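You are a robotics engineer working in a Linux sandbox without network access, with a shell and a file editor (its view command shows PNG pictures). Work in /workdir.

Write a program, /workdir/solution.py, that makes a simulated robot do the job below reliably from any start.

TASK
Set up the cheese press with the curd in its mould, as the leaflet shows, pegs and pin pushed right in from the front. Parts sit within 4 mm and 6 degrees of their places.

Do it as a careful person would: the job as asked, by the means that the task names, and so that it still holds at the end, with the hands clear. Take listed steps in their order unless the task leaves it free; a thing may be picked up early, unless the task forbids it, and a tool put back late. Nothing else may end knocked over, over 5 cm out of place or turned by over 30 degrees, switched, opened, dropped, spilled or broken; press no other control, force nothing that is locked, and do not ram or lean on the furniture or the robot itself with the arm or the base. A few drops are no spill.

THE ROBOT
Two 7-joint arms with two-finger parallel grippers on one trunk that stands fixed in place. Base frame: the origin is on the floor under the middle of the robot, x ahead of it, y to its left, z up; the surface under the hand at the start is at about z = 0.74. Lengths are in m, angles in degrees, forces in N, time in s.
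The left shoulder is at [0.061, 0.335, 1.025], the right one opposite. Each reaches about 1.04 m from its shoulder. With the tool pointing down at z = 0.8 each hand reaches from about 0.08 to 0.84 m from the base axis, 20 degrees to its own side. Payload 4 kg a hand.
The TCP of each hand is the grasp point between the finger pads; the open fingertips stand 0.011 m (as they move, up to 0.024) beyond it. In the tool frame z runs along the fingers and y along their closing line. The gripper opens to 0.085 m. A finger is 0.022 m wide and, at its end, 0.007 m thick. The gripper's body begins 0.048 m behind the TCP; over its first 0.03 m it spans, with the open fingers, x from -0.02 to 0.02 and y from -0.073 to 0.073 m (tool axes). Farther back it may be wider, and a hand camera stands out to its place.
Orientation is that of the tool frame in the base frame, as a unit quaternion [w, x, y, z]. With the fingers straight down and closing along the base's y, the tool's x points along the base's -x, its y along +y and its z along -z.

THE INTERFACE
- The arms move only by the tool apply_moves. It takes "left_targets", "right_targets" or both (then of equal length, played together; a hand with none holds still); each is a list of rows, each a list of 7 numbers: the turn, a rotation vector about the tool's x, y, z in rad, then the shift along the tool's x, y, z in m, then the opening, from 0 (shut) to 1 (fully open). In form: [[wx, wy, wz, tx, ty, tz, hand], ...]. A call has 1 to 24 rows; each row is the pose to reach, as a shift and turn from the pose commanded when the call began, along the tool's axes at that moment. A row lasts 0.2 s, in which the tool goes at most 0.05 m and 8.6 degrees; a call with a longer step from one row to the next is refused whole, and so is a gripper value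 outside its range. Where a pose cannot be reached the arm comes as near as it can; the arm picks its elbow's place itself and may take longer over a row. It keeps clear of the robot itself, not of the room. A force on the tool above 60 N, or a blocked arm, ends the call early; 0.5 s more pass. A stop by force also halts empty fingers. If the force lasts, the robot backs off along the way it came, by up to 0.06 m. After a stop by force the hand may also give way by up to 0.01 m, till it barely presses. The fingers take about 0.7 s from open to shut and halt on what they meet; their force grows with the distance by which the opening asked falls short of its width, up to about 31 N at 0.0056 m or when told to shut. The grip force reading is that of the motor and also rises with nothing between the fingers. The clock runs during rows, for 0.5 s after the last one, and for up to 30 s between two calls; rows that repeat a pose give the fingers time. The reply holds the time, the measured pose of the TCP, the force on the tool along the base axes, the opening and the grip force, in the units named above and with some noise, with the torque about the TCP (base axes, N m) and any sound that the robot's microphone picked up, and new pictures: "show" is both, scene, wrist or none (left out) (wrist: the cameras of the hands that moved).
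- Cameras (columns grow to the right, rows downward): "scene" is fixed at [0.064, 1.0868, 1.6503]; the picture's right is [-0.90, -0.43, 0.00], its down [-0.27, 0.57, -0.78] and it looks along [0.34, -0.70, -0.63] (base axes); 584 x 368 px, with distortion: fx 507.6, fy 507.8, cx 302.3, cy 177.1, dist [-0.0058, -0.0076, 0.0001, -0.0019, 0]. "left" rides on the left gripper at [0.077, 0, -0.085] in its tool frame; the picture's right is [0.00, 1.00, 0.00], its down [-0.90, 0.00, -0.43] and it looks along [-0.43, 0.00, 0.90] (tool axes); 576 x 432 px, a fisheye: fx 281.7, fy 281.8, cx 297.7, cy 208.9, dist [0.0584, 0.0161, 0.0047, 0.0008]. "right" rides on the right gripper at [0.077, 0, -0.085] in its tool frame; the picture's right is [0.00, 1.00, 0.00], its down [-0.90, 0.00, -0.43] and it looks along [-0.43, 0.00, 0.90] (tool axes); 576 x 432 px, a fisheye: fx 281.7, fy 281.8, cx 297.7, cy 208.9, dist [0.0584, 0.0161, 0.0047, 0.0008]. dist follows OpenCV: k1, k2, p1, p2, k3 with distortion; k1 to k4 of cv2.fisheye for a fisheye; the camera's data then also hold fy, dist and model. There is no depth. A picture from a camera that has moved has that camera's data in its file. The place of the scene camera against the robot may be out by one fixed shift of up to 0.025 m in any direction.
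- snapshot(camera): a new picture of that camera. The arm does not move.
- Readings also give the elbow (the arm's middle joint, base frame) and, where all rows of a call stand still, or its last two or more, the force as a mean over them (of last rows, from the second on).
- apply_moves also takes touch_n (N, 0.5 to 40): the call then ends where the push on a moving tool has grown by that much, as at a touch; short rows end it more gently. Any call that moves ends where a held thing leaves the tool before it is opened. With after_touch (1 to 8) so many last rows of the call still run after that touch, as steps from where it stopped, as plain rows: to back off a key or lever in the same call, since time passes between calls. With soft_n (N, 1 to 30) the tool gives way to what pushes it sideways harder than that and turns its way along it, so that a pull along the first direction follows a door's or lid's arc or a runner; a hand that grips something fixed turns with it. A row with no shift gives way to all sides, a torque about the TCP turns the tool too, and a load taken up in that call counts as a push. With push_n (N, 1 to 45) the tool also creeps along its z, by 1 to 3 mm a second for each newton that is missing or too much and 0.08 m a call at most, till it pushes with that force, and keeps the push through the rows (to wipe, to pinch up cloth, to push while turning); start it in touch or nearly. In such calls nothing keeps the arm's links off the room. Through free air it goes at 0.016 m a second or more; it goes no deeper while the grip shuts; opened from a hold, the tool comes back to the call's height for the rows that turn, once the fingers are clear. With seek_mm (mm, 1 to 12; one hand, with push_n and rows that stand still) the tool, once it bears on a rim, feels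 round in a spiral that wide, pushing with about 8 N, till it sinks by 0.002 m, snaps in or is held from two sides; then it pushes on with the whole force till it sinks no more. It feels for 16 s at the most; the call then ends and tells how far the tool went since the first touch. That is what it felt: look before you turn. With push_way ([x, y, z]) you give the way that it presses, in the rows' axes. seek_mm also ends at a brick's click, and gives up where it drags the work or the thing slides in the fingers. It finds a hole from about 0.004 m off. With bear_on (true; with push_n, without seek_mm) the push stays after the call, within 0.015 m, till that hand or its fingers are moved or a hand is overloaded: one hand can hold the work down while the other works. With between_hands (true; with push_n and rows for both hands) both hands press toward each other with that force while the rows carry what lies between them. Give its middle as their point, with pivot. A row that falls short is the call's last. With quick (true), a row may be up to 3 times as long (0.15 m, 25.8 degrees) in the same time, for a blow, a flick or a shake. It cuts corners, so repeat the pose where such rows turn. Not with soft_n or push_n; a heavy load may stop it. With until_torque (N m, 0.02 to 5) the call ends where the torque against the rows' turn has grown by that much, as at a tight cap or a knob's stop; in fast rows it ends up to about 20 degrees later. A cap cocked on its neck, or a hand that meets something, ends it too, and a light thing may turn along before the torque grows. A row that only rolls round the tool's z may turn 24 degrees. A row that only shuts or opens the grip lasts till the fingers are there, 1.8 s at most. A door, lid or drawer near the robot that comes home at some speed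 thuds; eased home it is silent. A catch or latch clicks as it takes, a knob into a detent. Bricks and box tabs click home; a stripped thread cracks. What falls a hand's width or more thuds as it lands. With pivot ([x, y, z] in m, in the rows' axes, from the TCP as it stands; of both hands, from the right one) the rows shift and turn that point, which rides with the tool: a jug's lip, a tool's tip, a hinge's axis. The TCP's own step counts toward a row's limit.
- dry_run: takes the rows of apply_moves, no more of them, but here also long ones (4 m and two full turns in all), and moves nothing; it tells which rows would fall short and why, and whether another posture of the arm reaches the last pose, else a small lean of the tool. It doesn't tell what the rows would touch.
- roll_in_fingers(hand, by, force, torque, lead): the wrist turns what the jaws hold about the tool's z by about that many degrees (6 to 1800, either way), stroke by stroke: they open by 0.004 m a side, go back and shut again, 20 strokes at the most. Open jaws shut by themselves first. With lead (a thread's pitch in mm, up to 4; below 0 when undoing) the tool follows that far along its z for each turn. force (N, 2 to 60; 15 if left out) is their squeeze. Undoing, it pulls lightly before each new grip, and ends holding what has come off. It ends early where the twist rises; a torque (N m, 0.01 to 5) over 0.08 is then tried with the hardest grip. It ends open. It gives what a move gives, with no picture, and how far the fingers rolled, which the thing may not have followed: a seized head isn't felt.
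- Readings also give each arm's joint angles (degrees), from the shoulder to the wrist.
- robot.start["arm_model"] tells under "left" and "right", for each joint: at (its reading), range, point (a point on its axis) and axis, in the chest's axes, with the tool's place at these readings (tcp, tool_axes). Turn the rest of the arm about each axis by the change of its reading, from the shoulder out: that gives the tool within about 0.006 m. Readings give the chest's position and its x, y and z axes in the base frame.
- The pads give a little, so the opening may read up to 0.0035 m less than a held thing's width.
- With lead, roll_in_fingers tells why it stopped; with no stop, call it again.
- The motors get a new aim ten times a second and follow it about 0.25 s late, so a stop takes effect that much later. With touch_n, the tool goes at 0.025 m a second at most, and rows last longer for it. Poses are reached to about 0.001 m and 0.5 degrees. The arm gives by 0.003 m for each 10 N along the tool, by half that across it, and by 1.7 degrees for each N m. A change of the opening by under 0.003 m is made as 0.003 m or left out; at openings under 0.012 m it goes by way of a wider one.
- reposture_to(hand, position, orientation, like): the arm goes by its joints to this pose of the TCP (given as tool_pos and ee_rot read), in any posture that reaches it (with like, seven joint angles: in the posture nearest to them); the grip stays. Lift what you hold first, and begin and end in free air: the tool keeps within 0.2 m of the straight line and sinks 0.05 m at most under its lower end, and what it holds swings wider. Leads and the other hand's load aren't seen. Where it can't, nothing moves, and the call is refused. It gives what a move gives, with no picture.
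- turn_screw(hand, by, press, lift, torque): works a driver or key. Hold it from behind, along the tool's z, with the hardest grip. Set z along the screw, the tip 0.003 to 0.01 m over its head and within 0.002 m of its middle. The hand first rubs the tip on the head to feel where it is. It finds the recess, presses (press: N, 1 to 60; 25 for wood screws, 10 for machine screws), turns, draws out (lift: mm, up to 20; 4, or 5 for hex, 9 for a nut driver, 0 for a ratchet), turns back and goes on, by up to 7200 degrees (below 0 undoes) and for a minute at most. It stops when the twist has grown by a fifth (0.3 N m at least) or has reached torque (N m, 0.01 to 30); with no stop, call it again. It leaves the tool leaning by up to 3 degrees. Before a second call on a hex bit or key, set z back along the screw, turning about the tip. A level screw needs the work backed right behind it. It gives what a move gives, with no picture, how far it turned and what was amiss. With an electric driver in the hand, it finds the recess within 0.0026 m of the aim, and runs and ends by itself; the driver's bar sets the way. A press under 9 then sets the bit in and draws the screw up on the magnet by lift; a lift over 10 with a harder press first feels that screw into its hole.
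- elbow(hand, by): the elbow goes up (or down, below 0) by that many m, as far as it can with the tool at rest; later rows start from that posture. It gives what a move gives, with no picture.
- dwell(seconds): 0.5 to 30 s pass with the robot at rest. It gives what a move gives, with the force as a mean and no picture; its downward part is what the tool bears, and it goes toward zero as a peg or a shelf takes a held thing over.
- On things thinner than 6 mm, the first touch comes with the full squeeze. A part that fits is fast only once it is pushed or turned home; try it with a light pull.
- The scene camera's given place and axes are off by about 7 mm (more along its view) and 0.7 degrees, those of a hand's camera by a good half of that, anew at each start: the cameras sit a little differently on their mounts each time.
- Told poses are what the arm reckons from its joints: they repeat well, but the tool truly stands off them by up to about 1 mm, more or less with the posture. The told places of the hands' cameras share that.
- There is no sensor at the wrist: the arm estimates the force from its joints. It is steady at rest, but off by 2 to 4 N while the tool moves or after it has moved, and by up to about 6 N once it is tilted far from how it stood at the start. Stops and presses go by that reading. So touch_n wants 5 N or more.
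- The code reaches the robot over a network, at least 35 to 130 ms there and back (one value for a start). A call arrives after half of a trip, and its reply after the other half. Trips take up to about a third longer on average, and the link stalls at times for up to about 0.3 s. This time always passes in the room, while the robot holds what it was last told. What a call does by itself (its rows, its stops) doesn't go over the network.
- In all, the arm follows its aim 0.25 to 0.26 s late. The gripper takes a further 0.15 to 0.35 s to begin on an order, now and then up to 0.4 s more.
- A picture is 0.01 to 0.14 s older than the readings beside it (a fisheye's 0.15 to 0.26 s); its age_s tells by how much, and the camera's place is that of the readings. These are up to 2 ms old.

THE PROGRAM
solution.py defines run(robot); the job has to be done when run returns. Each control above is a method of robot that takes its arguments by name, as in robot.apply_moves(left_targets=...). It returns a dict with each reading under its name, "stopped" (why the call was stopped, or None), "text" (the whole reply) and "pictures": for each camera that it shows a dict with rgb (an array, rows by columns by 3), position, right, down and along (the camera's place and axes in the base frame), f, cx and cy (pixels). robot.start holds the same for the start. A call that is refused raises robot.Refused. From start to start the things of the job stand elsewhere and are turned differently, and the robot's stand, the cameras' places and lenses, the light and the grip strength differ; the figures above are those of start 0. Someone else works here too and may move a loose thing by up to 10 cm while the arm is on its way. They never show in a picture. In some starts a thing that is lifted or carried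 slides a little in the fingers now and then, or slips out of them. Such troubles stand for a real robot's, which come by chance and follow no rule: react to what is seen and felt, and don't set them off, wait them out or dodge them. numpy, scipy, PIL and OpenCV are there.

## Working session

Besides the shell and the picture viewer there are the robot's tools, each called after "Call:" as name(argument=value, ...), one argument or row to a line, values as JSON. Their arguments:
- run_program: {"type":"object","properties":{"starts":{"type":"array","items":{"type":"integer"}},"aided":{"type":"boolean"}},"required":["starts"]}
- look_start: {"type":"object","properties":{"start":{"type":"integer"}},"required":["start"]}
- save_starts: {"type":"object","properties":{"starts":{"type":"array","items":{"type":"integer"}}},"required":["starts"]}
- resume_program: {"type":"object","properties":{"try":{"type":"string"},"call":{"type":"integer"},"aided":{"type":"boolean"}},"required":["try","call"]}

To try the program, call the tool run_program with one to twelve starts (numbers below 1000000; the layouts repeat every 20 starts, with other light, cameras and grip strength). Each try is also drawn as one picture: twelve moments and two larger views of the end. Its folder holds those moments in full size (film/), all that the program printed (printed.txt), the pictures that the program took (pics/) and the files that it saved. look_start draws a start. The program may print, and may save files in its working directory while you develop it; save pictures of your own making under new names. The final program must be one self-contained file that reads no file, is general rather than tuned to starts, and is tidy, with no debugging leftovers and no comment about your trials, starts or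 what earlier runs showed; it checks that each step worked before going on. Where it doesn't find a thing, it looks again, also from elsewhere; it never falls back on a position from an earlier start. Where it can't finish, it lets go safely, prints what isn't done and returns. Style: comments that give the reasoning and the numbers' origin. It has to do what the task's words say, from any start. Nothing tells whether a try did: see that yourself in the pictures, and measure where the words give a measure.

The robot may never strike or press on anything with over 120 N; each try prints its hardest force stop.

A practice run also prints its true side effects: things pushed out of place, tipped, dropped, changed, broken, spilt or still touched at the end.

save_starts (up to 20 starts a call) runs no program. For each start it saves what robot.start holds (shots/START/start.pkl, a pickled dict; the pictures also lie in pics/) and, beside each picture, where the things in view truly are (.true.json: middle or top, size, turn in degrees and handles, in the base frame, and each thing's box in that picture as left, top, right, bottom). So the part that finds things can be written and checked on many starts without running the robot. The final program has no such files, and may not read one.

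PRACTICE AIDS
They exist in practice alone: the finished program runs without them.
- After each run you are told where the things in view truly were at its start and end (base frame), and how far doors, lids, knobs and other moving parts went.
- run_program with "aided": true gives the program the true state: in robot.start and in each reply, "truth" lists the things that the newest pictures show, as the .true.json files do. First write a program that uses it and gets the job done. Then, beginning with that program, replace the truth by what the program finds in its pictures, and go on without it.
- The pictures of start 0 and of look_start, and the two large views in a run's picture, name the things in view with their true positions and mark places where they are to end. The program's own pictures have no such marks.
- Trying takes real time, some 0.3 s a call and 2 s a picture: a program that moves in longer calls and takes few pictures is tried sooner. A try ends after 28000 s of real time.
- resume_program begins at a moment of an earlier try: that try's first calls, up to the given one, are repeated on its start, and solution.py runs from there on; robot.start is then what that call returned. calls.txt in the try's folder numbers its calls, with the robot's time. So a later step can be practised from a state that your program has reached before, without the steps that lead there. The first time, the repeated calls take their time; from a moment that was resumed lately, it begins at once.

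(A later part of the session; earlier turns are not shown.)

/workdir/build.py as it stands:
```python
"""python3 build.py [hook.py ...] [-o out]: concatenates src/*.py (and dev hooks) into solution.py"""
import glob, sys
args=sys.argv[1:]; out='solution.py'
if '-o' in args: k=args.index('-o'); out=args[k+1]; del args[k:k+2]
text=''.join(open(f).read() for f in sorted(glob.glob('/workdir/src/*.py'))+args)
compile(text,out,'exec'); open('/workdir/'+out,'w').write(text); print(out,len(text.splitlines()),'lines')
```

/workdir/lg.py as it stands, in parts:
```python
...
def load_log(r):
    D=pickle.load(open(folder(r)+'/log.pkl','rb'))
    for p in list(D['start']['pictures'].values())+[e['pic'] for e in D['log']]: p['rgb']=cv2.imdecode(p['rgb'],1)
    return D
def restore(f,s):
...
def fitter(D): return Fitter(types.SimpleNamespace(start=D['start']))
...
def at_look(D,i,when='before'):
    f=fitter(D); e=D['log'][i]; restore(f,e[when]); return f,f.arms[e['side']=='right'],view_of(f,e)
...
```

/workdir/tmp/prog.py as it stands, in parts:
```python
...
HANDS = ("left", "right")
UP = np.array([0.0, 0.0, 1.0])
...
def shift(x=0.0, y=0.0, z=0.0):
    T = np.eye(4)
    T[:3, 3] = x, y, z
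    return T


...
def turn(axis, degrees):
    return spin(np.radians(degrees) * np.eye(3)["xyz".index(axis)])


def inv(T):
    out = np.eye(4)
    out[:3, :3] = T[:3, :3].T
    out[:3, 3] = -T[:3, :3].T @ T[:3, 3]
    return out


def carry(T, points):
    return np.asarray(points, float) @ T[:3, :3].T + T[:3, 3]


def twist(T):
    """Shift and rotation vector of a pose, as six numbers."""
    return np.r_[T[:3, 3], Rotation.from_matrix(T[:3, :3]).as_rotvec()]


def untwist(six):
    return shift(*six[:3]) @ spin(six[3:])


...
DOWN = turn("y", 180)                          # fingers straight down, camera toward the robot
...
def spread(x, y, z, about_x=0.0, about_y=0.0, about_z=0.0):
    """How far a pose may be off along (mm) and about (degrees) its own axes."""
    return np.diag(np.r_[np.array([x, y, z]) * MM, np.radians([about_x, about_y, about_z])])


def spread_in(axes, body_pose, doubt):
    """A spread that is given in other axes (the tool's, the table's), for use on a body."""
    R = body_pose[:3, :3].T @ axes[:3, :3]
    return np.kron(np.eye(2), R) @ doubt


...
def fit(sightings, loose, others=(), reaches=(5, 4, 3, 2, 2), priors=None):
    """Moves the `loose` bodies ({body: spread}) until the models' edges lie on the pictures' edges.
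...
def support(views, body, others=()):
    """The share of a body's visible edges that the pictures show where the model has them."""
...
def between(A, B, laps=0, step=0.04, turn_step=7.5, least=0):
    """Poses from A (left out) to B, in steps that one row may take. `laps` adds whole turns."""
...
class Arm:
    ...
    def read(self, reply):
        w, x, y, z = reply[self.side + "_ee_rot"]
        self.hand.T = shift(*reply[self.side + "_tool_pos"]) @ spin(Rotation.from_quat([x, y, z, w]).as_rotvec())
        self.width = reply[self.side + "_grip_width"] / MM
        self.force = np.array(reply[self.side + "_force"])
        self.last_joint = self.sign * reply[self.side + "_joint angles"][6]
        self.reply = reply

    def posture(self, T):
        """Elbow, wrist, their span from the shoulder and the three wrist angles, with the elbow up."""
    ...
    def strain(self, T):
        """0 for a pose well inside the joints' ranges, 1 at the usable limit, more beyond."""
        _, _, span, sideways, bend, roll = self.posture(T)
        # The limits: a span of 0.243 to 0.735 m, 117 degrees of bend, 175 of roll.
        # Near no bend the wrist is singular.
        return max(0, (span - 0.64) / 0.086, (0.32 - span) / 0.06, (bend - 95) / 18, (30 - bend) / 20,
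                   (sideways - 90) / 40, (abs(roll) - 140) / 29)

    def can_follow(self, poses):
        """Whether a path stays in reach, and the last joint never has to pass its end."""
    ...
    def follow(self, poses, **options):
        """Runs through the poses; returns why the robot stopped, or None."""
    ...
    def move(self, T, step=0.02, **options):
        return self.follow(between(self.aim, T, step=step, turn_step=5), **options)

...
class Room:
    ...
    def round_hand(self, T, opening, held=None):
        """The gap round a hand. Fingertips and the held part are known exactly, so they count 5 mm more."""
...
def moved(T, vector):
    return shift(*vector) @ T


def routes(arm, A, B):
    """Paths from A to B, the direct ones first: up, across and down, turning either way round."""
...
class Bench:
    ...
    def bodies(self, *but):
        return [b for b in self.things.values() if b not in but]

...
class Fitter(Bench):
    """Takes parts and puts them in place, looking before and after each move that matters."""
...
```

View /workdir/tmp/a.png

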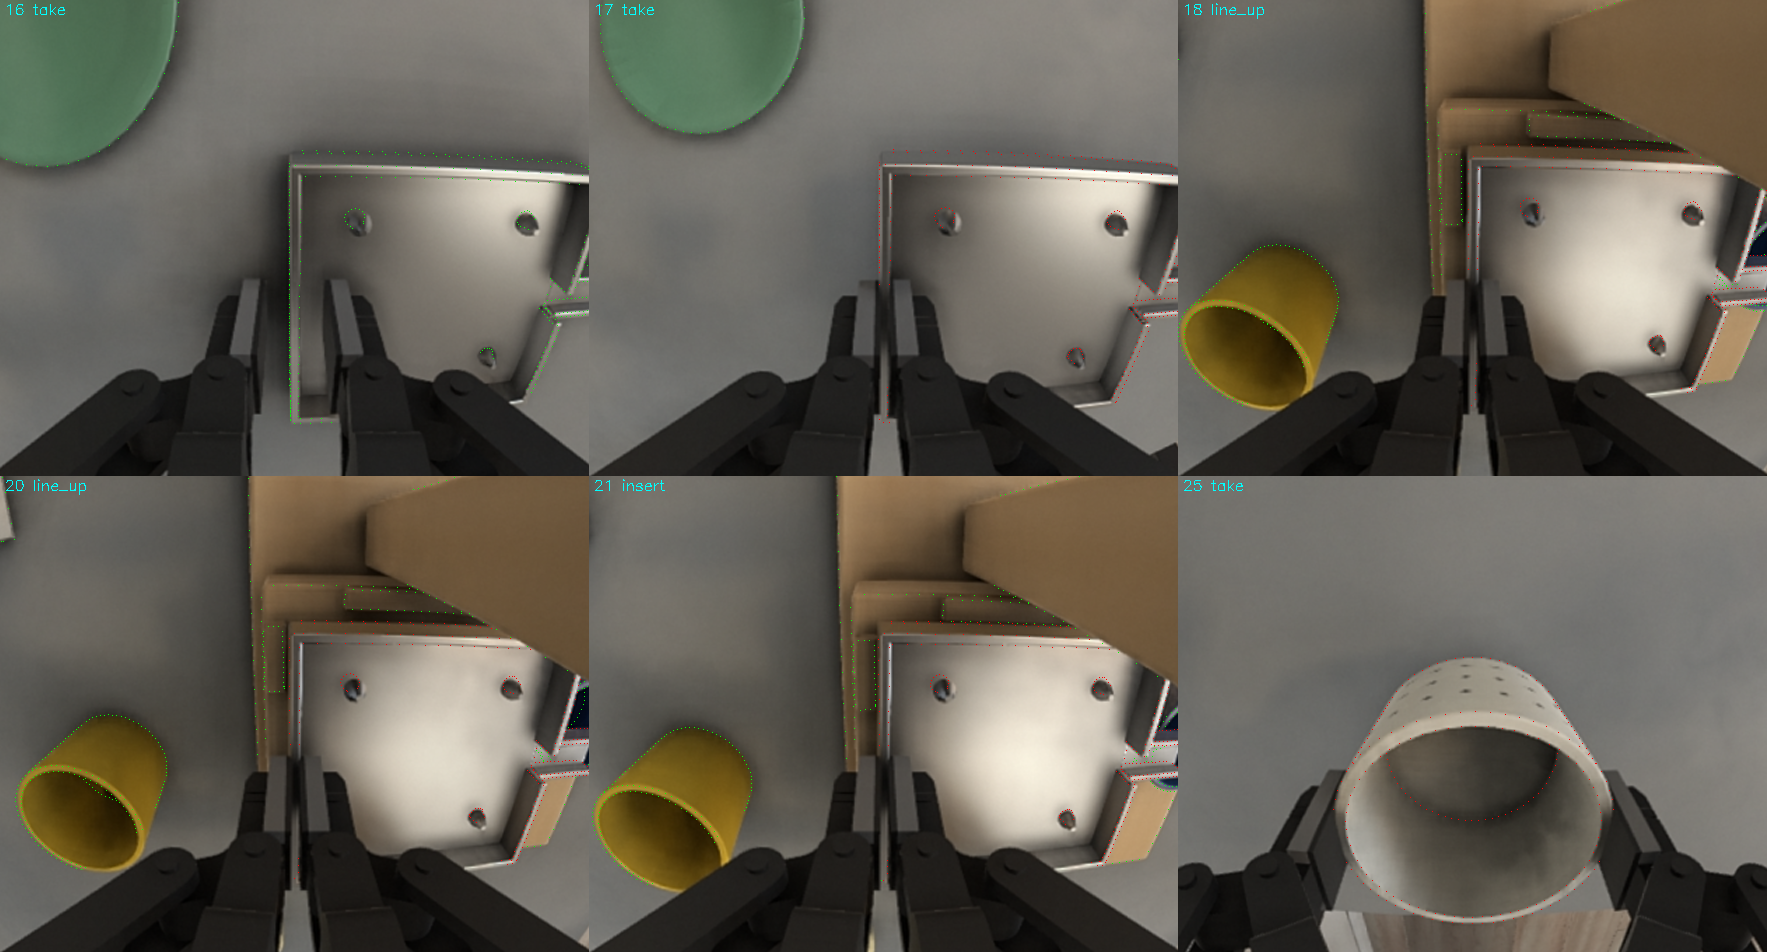

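```bash
cd /workdir; export OMP_NUM_THREADS=1 OPENBLAS_NUM_THREADS=1; awk '$1>=91' runs/031_start5/trace.txt | cut -c1-190 | sed 's/_afollow<//'; python3 lg.py 031_start5 22 25 26 -s 1.4 -c 90,40,510,400 -b
```

```text
91 t=173 l move<take<fit_part 1 [-0.5  0.5  0.2]  pos [618.7 533.8 784.5] F [1.4, 0.2, -0.1] w 84.8 g 0.1  
92 t=174 l set_fingers<grip<take 2 [0. 0. 0.]  pos [618.  533.5 784.5] F [1.6, 0.0, -0.4] w 74.0 g 19.8  
93 t=176 l move<take<fit_part 6 [  0.   0. -45.]  pos [618.1 534.3 829.2] F [2.0, -0.2, -0.7] w 74.0 g 19.7  
94 t=177 l look<_look<look 3 [0. 0. 0.] {'show': 'wrist'} pos [618.1 534.1 829.2] F [2.1, -0.1, -0.5] w 74.0 g 19.7  
96 t=183 l travel<bring<fit_part 22 [ 368.    76.4 -210.7]  pos [ 541.7  167.6 1041.4] F [2.1, 0.5, -0.3] w 74.0 g 18.8  
97 t=186 l travel<bring<fit_part 10 [ 49.4 -24.4 180.8]  pos [529.3 111.3 861.2] F [2.0, -0.4, 0.4] w 74.0 g 19.6  
98 t=187 l look<_look<look 3 [0. 0. 0.] {'show': 'wrist'} pos [529.5 111.4 861.6] F [1.9, -0.6, 0.3] w 74.0 g 19.6  
```

View /workdir/tmp/a.png

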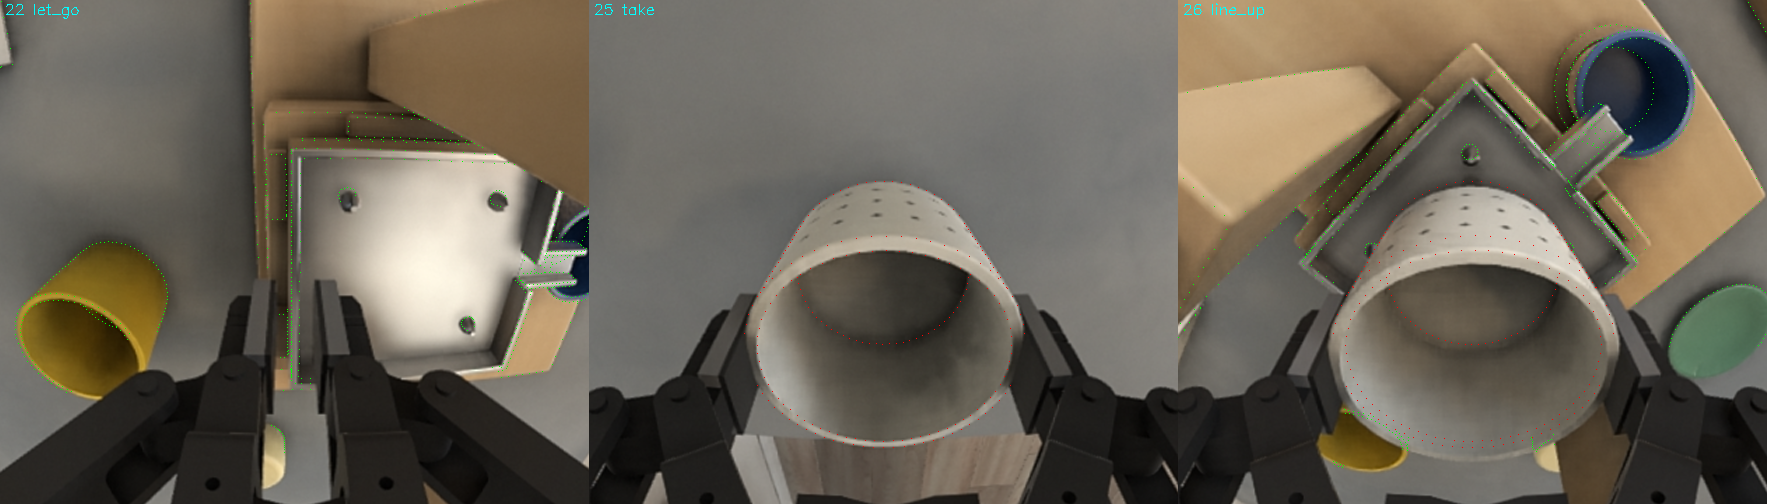

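```bash
cd /workdir; export OMP_NUM_THREADS=1 OPENBLAS_NUM_THREADS=1
cat > tmp/s1.py <<'EOF'
from lg import *
import time
rng=np.random.default_rng(0)
for run,i0,idx in (('029',8,(9,10)),('031_start5',17,(18,19,20,21)),('031_start5',25,(26,))):
    D=load_log(run); f0,a0,v0=at_look(D,i0,'after'); T0=a0.held.T; print(run,a0.held.kind.name,'ref support',round(support([v0],a0.held,f0.bodies(a0.held)),2))
    for i in idx:
        f,a,v=at_look(D,i,'before'); b=a.held; out=[]
        for k in range(60):
            b.T=T0@untwist(spread_in(np.eye(4),T0,spread(8,0,8,2,6,0))@rng.uniform(-1,1,6))
            fit([(v,b)],{b:spread_in(np.eye(4),T0,spread(3,0.3,3,2,4,0.5))},[],(7,5,4,3,2,2,2))
            c=carry(inv(T0),[0,0,0.012]); d=b.T@inv(T0)
            out.append((support([v],b,[]),*(carry(b.T,c)-[0,0,0.012])*1e3,*np.degrees(twist(d)[3:])))
        print(i,np.round(sorted(out,reverse=True)[:3],2).tolist())
EOF
PYTHONPATH=$PYTHONPATH:/workdir python3 tmp/s1.py
```

```text
029 follower ref support 0.63
9 [[0.67, -0.81, -0.07, 4.14, -0.06, 2.12, -0.03], [0.61, 2.2, 0.01, 1.86, 0.15, -3.04, -0.04], [0.61, 2.02, -0.16, 2.0, -0.16, -2.67, 0.01]]
10 [[0.6, -0.27, -0.12, 3.57, -0.13, 0.98, -0.01], [0.6, -0.2, -0.07, 3.46, -0.01, 0.98, -0.0], [0.6, -0.4, -0.04, 3.6, 0.1, 1.91, -0.01]]
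031_start5 drip pan ref support 0.56
18 [[0.51, -0.36, -0.07, 7.03, 0.47, -0.94, -0.25], [0.48, 0.42, -0.06, 4.09, 0.79, -0.75, 0.04], [0.46, 0.53, 0.02, 3.23, 1.04, -1.22, -0.03]]
19 [[0.48, 0.38, 0.26, 6.32, 1.54, 1.61, 0.04], [0.42, 0.12, 0.52, 6.52, 2.04, -1.88, -0.09], [0.41, -2.36, 0.26, 7.0, 1.12, 3.08, -0.26]]
20 [[0.35, -0.69, 0.1, 5.78, 0.85, 4.12, -0.02], [0.35, -6.51, 0.2, 6.69, 0.93, 4.18, -0.12], [0.34, 0.71, 0.45, 4.36, 1.76, -2.64, -0.33]]
21 [[0.5, 0.28, 0.22, 6.74, 1.04, 1.38, 0.03], [0.45, 0.36, 0.16, 6.44, 0.55, 2.81, -0.12], [0.36, -3.12, 0.24, 5.77, 1.24, -4.33, 0.16]]
031_start5 mould ref support 0.66
26 [[0.57, 0.25, 0.08, -6.05, 0.29, 0.05, 0.0], [0.5, 0.51, -0.04, -6.2, -0.06, 1.61, -0.01], [0.43, 0.51, -0.21, -5.39, -0.38, -1.45, -0.01]]
```

```bash
cd /workdir; export OMP_NUM_THREADS=1 OPENBLAS_NUM_THREADS=1
cat > hooks/track.py <<'EOF'

def run(robot):
    import pickle
    f=Fitter(robot); out=[]; rng=np.random.default_rng(1)
    for arm,y in zip(f.arms,(0.15,-0.12)):
        T0=shift(0.42,y,1.06)@turn("y",-30)@DOWN
        arm.follow(between(arm.aim,T0))
        def go(T,tag,**k):
            arm.move(T,**k); out.append((arm.side,tag,T,arm.hand.T.copy(),arm.reply[arm.side+'_joint angles']))
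        for rep in range(3):
            go(T0,'start')
            for k in range(1,9): go(moved(T0,(0.004*k,0,0)),'fwd',step=0.002,touch_n=7)
        go(T0,'start')
        for k in range(20): go(moved(T0,rng.normal(0,0.0007,3)),'jit')
        go(T0,'start')
        for k in range(3):
            arm.follow([T0]*10); out.append((arm.side,'wait',T0,arm.hand.T.copy(),arm.reply[arm.side+'_joint angles']))
        arm.follow(between(arm.aim,moved(T0,(0,0.25*arm.sign,0))))
    for side in HANDS:
        for tag in ('start','fwd','jit','wait'):
            E=np.array([np.r_[(M-T)[:3,3]*1e3,np.degrees(twist(M@inv(T))[3:])] for s,t,T,M,j in out if s==side and t==tag])
            print(side,tag,'mean',E.mean(0).round(2),'sd',E.std(0).round(2),'sd diff',np.diff(E,axis=0).std(0).round(2))
    pickle.dump(out,open('track.pkl','wb'))
EOF
python3 build.py hooks/track.py
```

```text
solution.py 1439 lines
```

Call:
run_program(
  starts=[0],
  aided=true,
)

```text
start 0: the program ran to its end; ended at 118 s after 108 calls; force stops 0; side effects: none; picture: runs/032_start0/film.png
truly, at the start (base frame, m): cheese press frame middle [0.475, 0.019, 0.858], turned -89.0 degrees; whey cup middle [0.323, 0.235, 0.755], turned 8.0 degrees; drip pan middle [0.35, 0.38, 0.748], turned -86.0 degrees; cheese mould middle [0.621, 0.49, 0.765], turned -99.0 degrees; mould liner middle [0.58, 0.265, 0.769], turned 130.0 degrees; curd round middle [0.461, 0.533, 0.757], turned -132.0 degrees; mould follower middle [0.557, -0.198, 0.757], turned -173.0 degrees; guide bar middle [0.361, -0.341, 0.748], turned 98.0 degrees; locking peg middle [0.424, -0.178, 0.747], turned -97.0 degrees; locking peg middle [0.456, -0.222, 0.747], turned -68.0 degrees; plunger middle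 [0.577, -0.267, 0.781], turned -113.0 degrees; press lever middle [0.32, -0.039, 0.772], turned -96.0 degrees; pivot pin middle [0.51, -0.332, 0.747], turned -120.0 degrees; large press weight middle [0.595, -0.353, 0.748], turned 118.0 degrees; small press weight middle [0.658, -0.125, 0.747], turned -50.0 degrees; curd saucer middle [0.47, 0.305, 0.744], turned -90.0 degrees
truly, at the end (base frame, m): cheese press frame middle [0.475, 0.019, 0.858], turned -89.0 degrees; whey cup middle [0.323, 0.235, 0.755], turned 8.0 degrees; drip pan middle [0.35, 0.38, 0.748], turned -86.0 degrees; cheese mould middle [0.621, 0.49, 0.765], turned -99.0 degrees; mould liner middle [0.58, 0.265, 0.769], turned 130.0 degrees; curd round middle [0.461, 0.533, 0.757], turned -132.0 degrees; mould follower middle [0.557, -0.198, 0.757], turned -173.0 degrees; guide bar middle [0.361, -0.341, 0.748], turned 98.0 degrees; locking peg middle [0.424, -0.178, 0.747], turned -97.0 degrees; locking peg middle [0.456, -0.222, 0.747], turned -68.0 degrees; plunger middle [0.577, -0.267, 0.781], turned -113.0 degrees; press lever middle [0.32, -0.039, 0.772], turned -96.0 degrees; pivot pin middle [0.51, -0.332, 0.747], turned -120.0 degrees; large press weight middle [0.595, -0.353, 0.748], turned 118.0 degrees; small press weight middle [0.658, -0.125, 0.747], turned -50.0 degrees; curd saucer middle [0.47, 0.305, 0.744], turned -90.0 degrees
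left start mean [ 0.32  0.3   0.54  0.08 -0.06 -0.03] sd [0.23 0.27 0.39 0.05 0.05 0.06] sd diff [0.25 0.47 0.18 0.05 0.08 0.08]
left fwd mean [0.5  0.14 0.34 0.07 0.09 0.02] sd [0.34 0.29 0.27 0.05 0.02 0.01] sd diff [0.38 0.45 0.26 0.07 0.03 0.02]
left jit mean [0.89 0.22 0.65 0.08 0.04 0.02] sd [0.3  0.33 0.33 0.05 0.06 0.01] sd diff [0.51 0.51 0.52 0.08 0.09 0.02]
left wait mean [0.7  0.6  1.   0.11 0.09 0.03] sd [0. 0. 0. 0. 0. 0.] sd diff [0. 0. 0. 0. 0. 0.]
right start mean [ 0.28 -0.   -0.06 -0.12 -0.2   0.01] sd [0.48 0.14 0.45 0.01 0.05 0.05] sd diff [0.27 0.25 0.64 0.02 0.08 0.08]
right fwd mean [ 0.47  0.09  0.12 -0.11 -0.15 -0.03] sd [0.26 0.26 0.24 0.   0.01 0.  ] sd diff [0.25 0.44 0.27 0.   0.02 0.  ]
right jit mean [ 0.85 -0.03  0.19 -0.09 -0.16 -0.  ] sd [0.3  0.33 0.23 0.03 0.   0.06] sd diff [0.38 0.36 0.3  0.05 0.   0.08]
right wait mean [ 0.9  -0.13  0.6  -0.11 -0.16 -0.03] sd [0.   0.05 0.   0.   0.   0.  ] sd diff [0.   0.05 0.   0.   0.   0.  ]
```

```bash
cd /workdir; export OMP_NUM_THREADS=1 OPENBLAS_NUM_THREADS=1
cat > tmp/n1.py <<'EOF'
from lg import *
D=load_log('031_start4'); f=fitter(D); restore(f,D['end']); a=f.arms[0]; a.read(D['log'][-1]['reply'])
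print(a.reply['left_joint angles'], a.reply['right_joint angles'], a.posture(a.aim)[2:], a.strain(a.aim))
room=f.room(a); goal=shift(0.36,0.52,1.12)@turn("z",180)@DOWN
print([round(room.round_hand(moved(a.aim,UP*h),62)*1e3) for h in np.arange(0,0.3,0.02)])
print([round(a.posture(moved(a.aim,UP*h))[4]) for h in np.arange(0,0.3,0.02)])
for k,p in enumerate(routes(a,a.aim,goal)):
    if k<12: print(k,len(p),a.can_follow(p),min(round(room.round_hand(T,62)*1e3) for T in p),np.round([[min(a.posture(T)[i] for T in p),max(a.posture(T)[i] for T in p)] for i in (2,4)],2).tolist())
D=load_log('020')
for i in (0,8): print(D['log'][i]['reply']['left_joint angles'])
EOF
PYTHONPATH=$PYTHONPATH:/workdir python3 tmp/n1.py; cat off.py | head -50; cat tmp/t8.py; cat build.py
```

```text
[64.6, 52.3, 40.5, 62.2, -13.4, 76.5, -95.5] [-7.7, 5.5, 28.4, 87.7, -2.9, 87.4, 36.2] (np.float64(0.6379367615173723), np.float64(17.37289808476928), np.float64(77.65630900635338), np.float64(-115.19067099764017)) 0
[20, 20, 20, 20, 20, 20, 20, 20, 20, 20, 20, 20, 20, 20, 20]
[78, 80, 83, 86, 89, 92, 96, 99, 103, 107, 112, 119, 128, 129, 130]
0 20 True 0 [[0.47, 0.64], [66.04, 87.36]]
1 47 False 0 [[0.47, 0.64], [66.04, 87.36]]
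2 63 False 3 [[0.47, 0.64], [66.04, 87.36]]
3 24 False 20 [[0.52, 0.72], [82.51, 116.47]]
4 52 False 20 [[0.52, 0.72], [82.51, 116.47]]
5 68 False 20 [[0.52, 0.72], [82.51, 116.47]]
6 24 False 20 [[0.54, 0.73], [81.97, 119.31]]
7 53 False 20 [[0.54, 0.73], [81.97, 119.31]]
8 69 False 20 [[0.54, 0.73], [81.97, 119.31]]
9 25 False 20 [[0.54, 0.73], [82.13, 122.72]]
10 54 False 20 [[0.54, 0.73], [82.13, 122.72]]
11 70 False 20 [[0.54, 0.73], [82.13, 122.72]]
[-22.2, 5.5, 11.8, 87.1, -1.2, 87.6, 34.1]
[-10.7, 5.1, 24.9, 88.1, -2.4, 87.1, 35.4]
"""offline access to saved views"""
import pickle,glob,re,types,sys,time
import numpy as np, cv2
np.set_printoptions(precision=4,suppress=True,linewidth=200)
def source():
    return ''.join(open(f).read() for f in sorted(glob.glob('/workdir/src/*.py')))
open('/workdir/tmp/prog.py','w').write(source()); sys.path.insert(0,'/workdir/tmp')
import prog as P
def survey_file(n):
    return sorted(glob.glob(f'/workdir/runs/0*_start{n}/survey.pkl'))[-1]
def load(n):
    L=pickle.load(open(survey_file(n) if isinstance(n,int) else n,'rb'))
    robot=types.SimpleNamespace(start=L[0][2])
    arms={s:P.Arm(robot,s) for s in P.HANDS}; views=[]; truth={}
    for s,p,r in L:
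        arms[s].read(r); views.append(P.View(p,arms[s]))
        for t in r.get('truth',[]): truth[(t['name'],tuple(t['centre']))]=t
    return arms,views,list(truth.values())
def grid(ims,cols,out):
    ims=list(ims)
    while len(ims)%cols: ims.append(np.zeros_like(ims[0]))
    cv2.imwrite(out,np.vstack([np.hstack(ims[r:r+cols]) for r in range(0,len(ims),cols)]))
def overlay(view,bodies,others=(),scale=2,cols=None):
    im=cv2.resize(view.rgb[:,:,::-1],None,fx=scale,fy=scale,interpolation=cv2.INTER_CUBIC)
    for k,b in enumerate(bodies):
        _,uv,_=view.edges_of(b,others)
        for p in (uv+0.5)*scale-0.5: cv2.circle(im,(int(round(p[0])),int(round(p[1]))),0 if scale<3 else 1,cols[k] if cols else (0,255,0),-1)
    return im
NAMES={'cheese press frame':'frame','whey cup':'whey cup','drip pan':'drip pan','cheese mould':'mould','mould liner':'liner','curd round':'curd','mould follower':'follower','guide bar':'guide bar','locking peg':'left peg','plunger':'plunger','press lever':'lever','pivot pin':'pivot pin','large press weight':'large weight','small press weight':'small weight','curd saucer':'saucer','leaflet':'leaflet'}
KINDS={k.name:k for k in [P.FRAME,P.SAUCER,P.LEAFLET]+P.STEPS}
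def true_pose(t):
    n=NAMES[t['name']]; x,y,z=t['centre']; T=P.shift(x,y,t['foot_top_z'][0])@P.turn('z',t['yaw'])
    if n=='drip pan': T=T@P.at(y=14.5)
    if n=='lever': T=T@P.at(x=-139.5)
    if n=='guide bar': T=T@P.at(z=8)
    if n=='left peg': T=T@P.turn('z',90)@P.at(-8.5,0,6.8)
    if n=='pivot pin': T=T@P.turn('z',90)@P.at(-9.2,0,6.6)
    if n=='plunger': T=T@P.at(z=82)@P.turn('x',180)
    if n=='leaflet': T=T@P.at(y=-96.5)
    return KINDS[n],T
from off import *
from prog import *
def bench_for(n):
    L=pickle.load(open(survey_file(n),'rb')); st=dict(L[0][2],pictures={s:p for s,p,_ in L[:2]})
    b=Bench(types.SimpleNamespace(start=st)); mounts,bs=pickle.load(open(f'tmp/world{n}.pkl','rb'))
    for k,T in bs: b.things[KINDS[k]]=Body(KINDS[k].shape,T,None,KINDS[k])
    for a in b.arms: a.aim=shift(0.36,0.52*a.sign,1.12)@turn('z',180)@DOWN
    return b
if __name__=='__main__':
  for n in map(int,sys.argv[1:]):
    b=bench_for(n); line=f'{n:2d}'; t0=time.time()
    for kind in STEPS:
        body=b.things[kind]; place=Place(kind,b.things[KINDS[kind.on]],kind.seat,kind.way,kind.travel,kind.drop)
        room=b.room(b.arms[0],body,alone=True); best=(np.inf,); bp=bq=(np.inf,)
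        for i,g in enumerate(kind.grasps):
            for a in b.arms:
                p=easiest_pick(a,room,body,g if kind is not PLUNGER else SHAFT_GRASPS[min(i,2)])[0]; q=easiest_put(a,room,place,g.T,g.width)[0]
                best=min(best,(p+q+g.cost,a.side[0],i)); bp=min(bp,(p+g.cost,a.side[0],i)); bq=min(bq,(q+g.cost,a.side[0],i))
        f=lambda x: f"{x[1]}{x[2]}:{x[0]:.1f}" if np.isfinite(x[0]) else 'XX'
        line+=f" {kind.name.split()[-1][:4] if kind not in(LARGE,SMALL) else kind.name[:3]} "+(f(best) if best[0]<5 and kind is not PLUNGER else f"[{f(best)} {f(bp)}>{f(bq)}]")
        body.T,body.parent=place.T,place.on
    print(line,f'{time.time()-t0:.0f}s',flush=True)
"""python3 build.py [hook.py ...] [-o out]: concatenates src/*.py (and dev hooks) into solution.py"""
import glob, sys
args=sys.argv[1:]; out='solution.py'
if '-o' in args: k=args.index('-o'); out=args[k+1]; del args[k:k+2]
text=''.join(open(f).read() for f in sorted(glob.glob('/workdir/src/*.py'))+args)
compile(text,out,'exec'); open('/workdir/'+out,'w').write(text); print(out,len(text.splitlines()),'lines')
```

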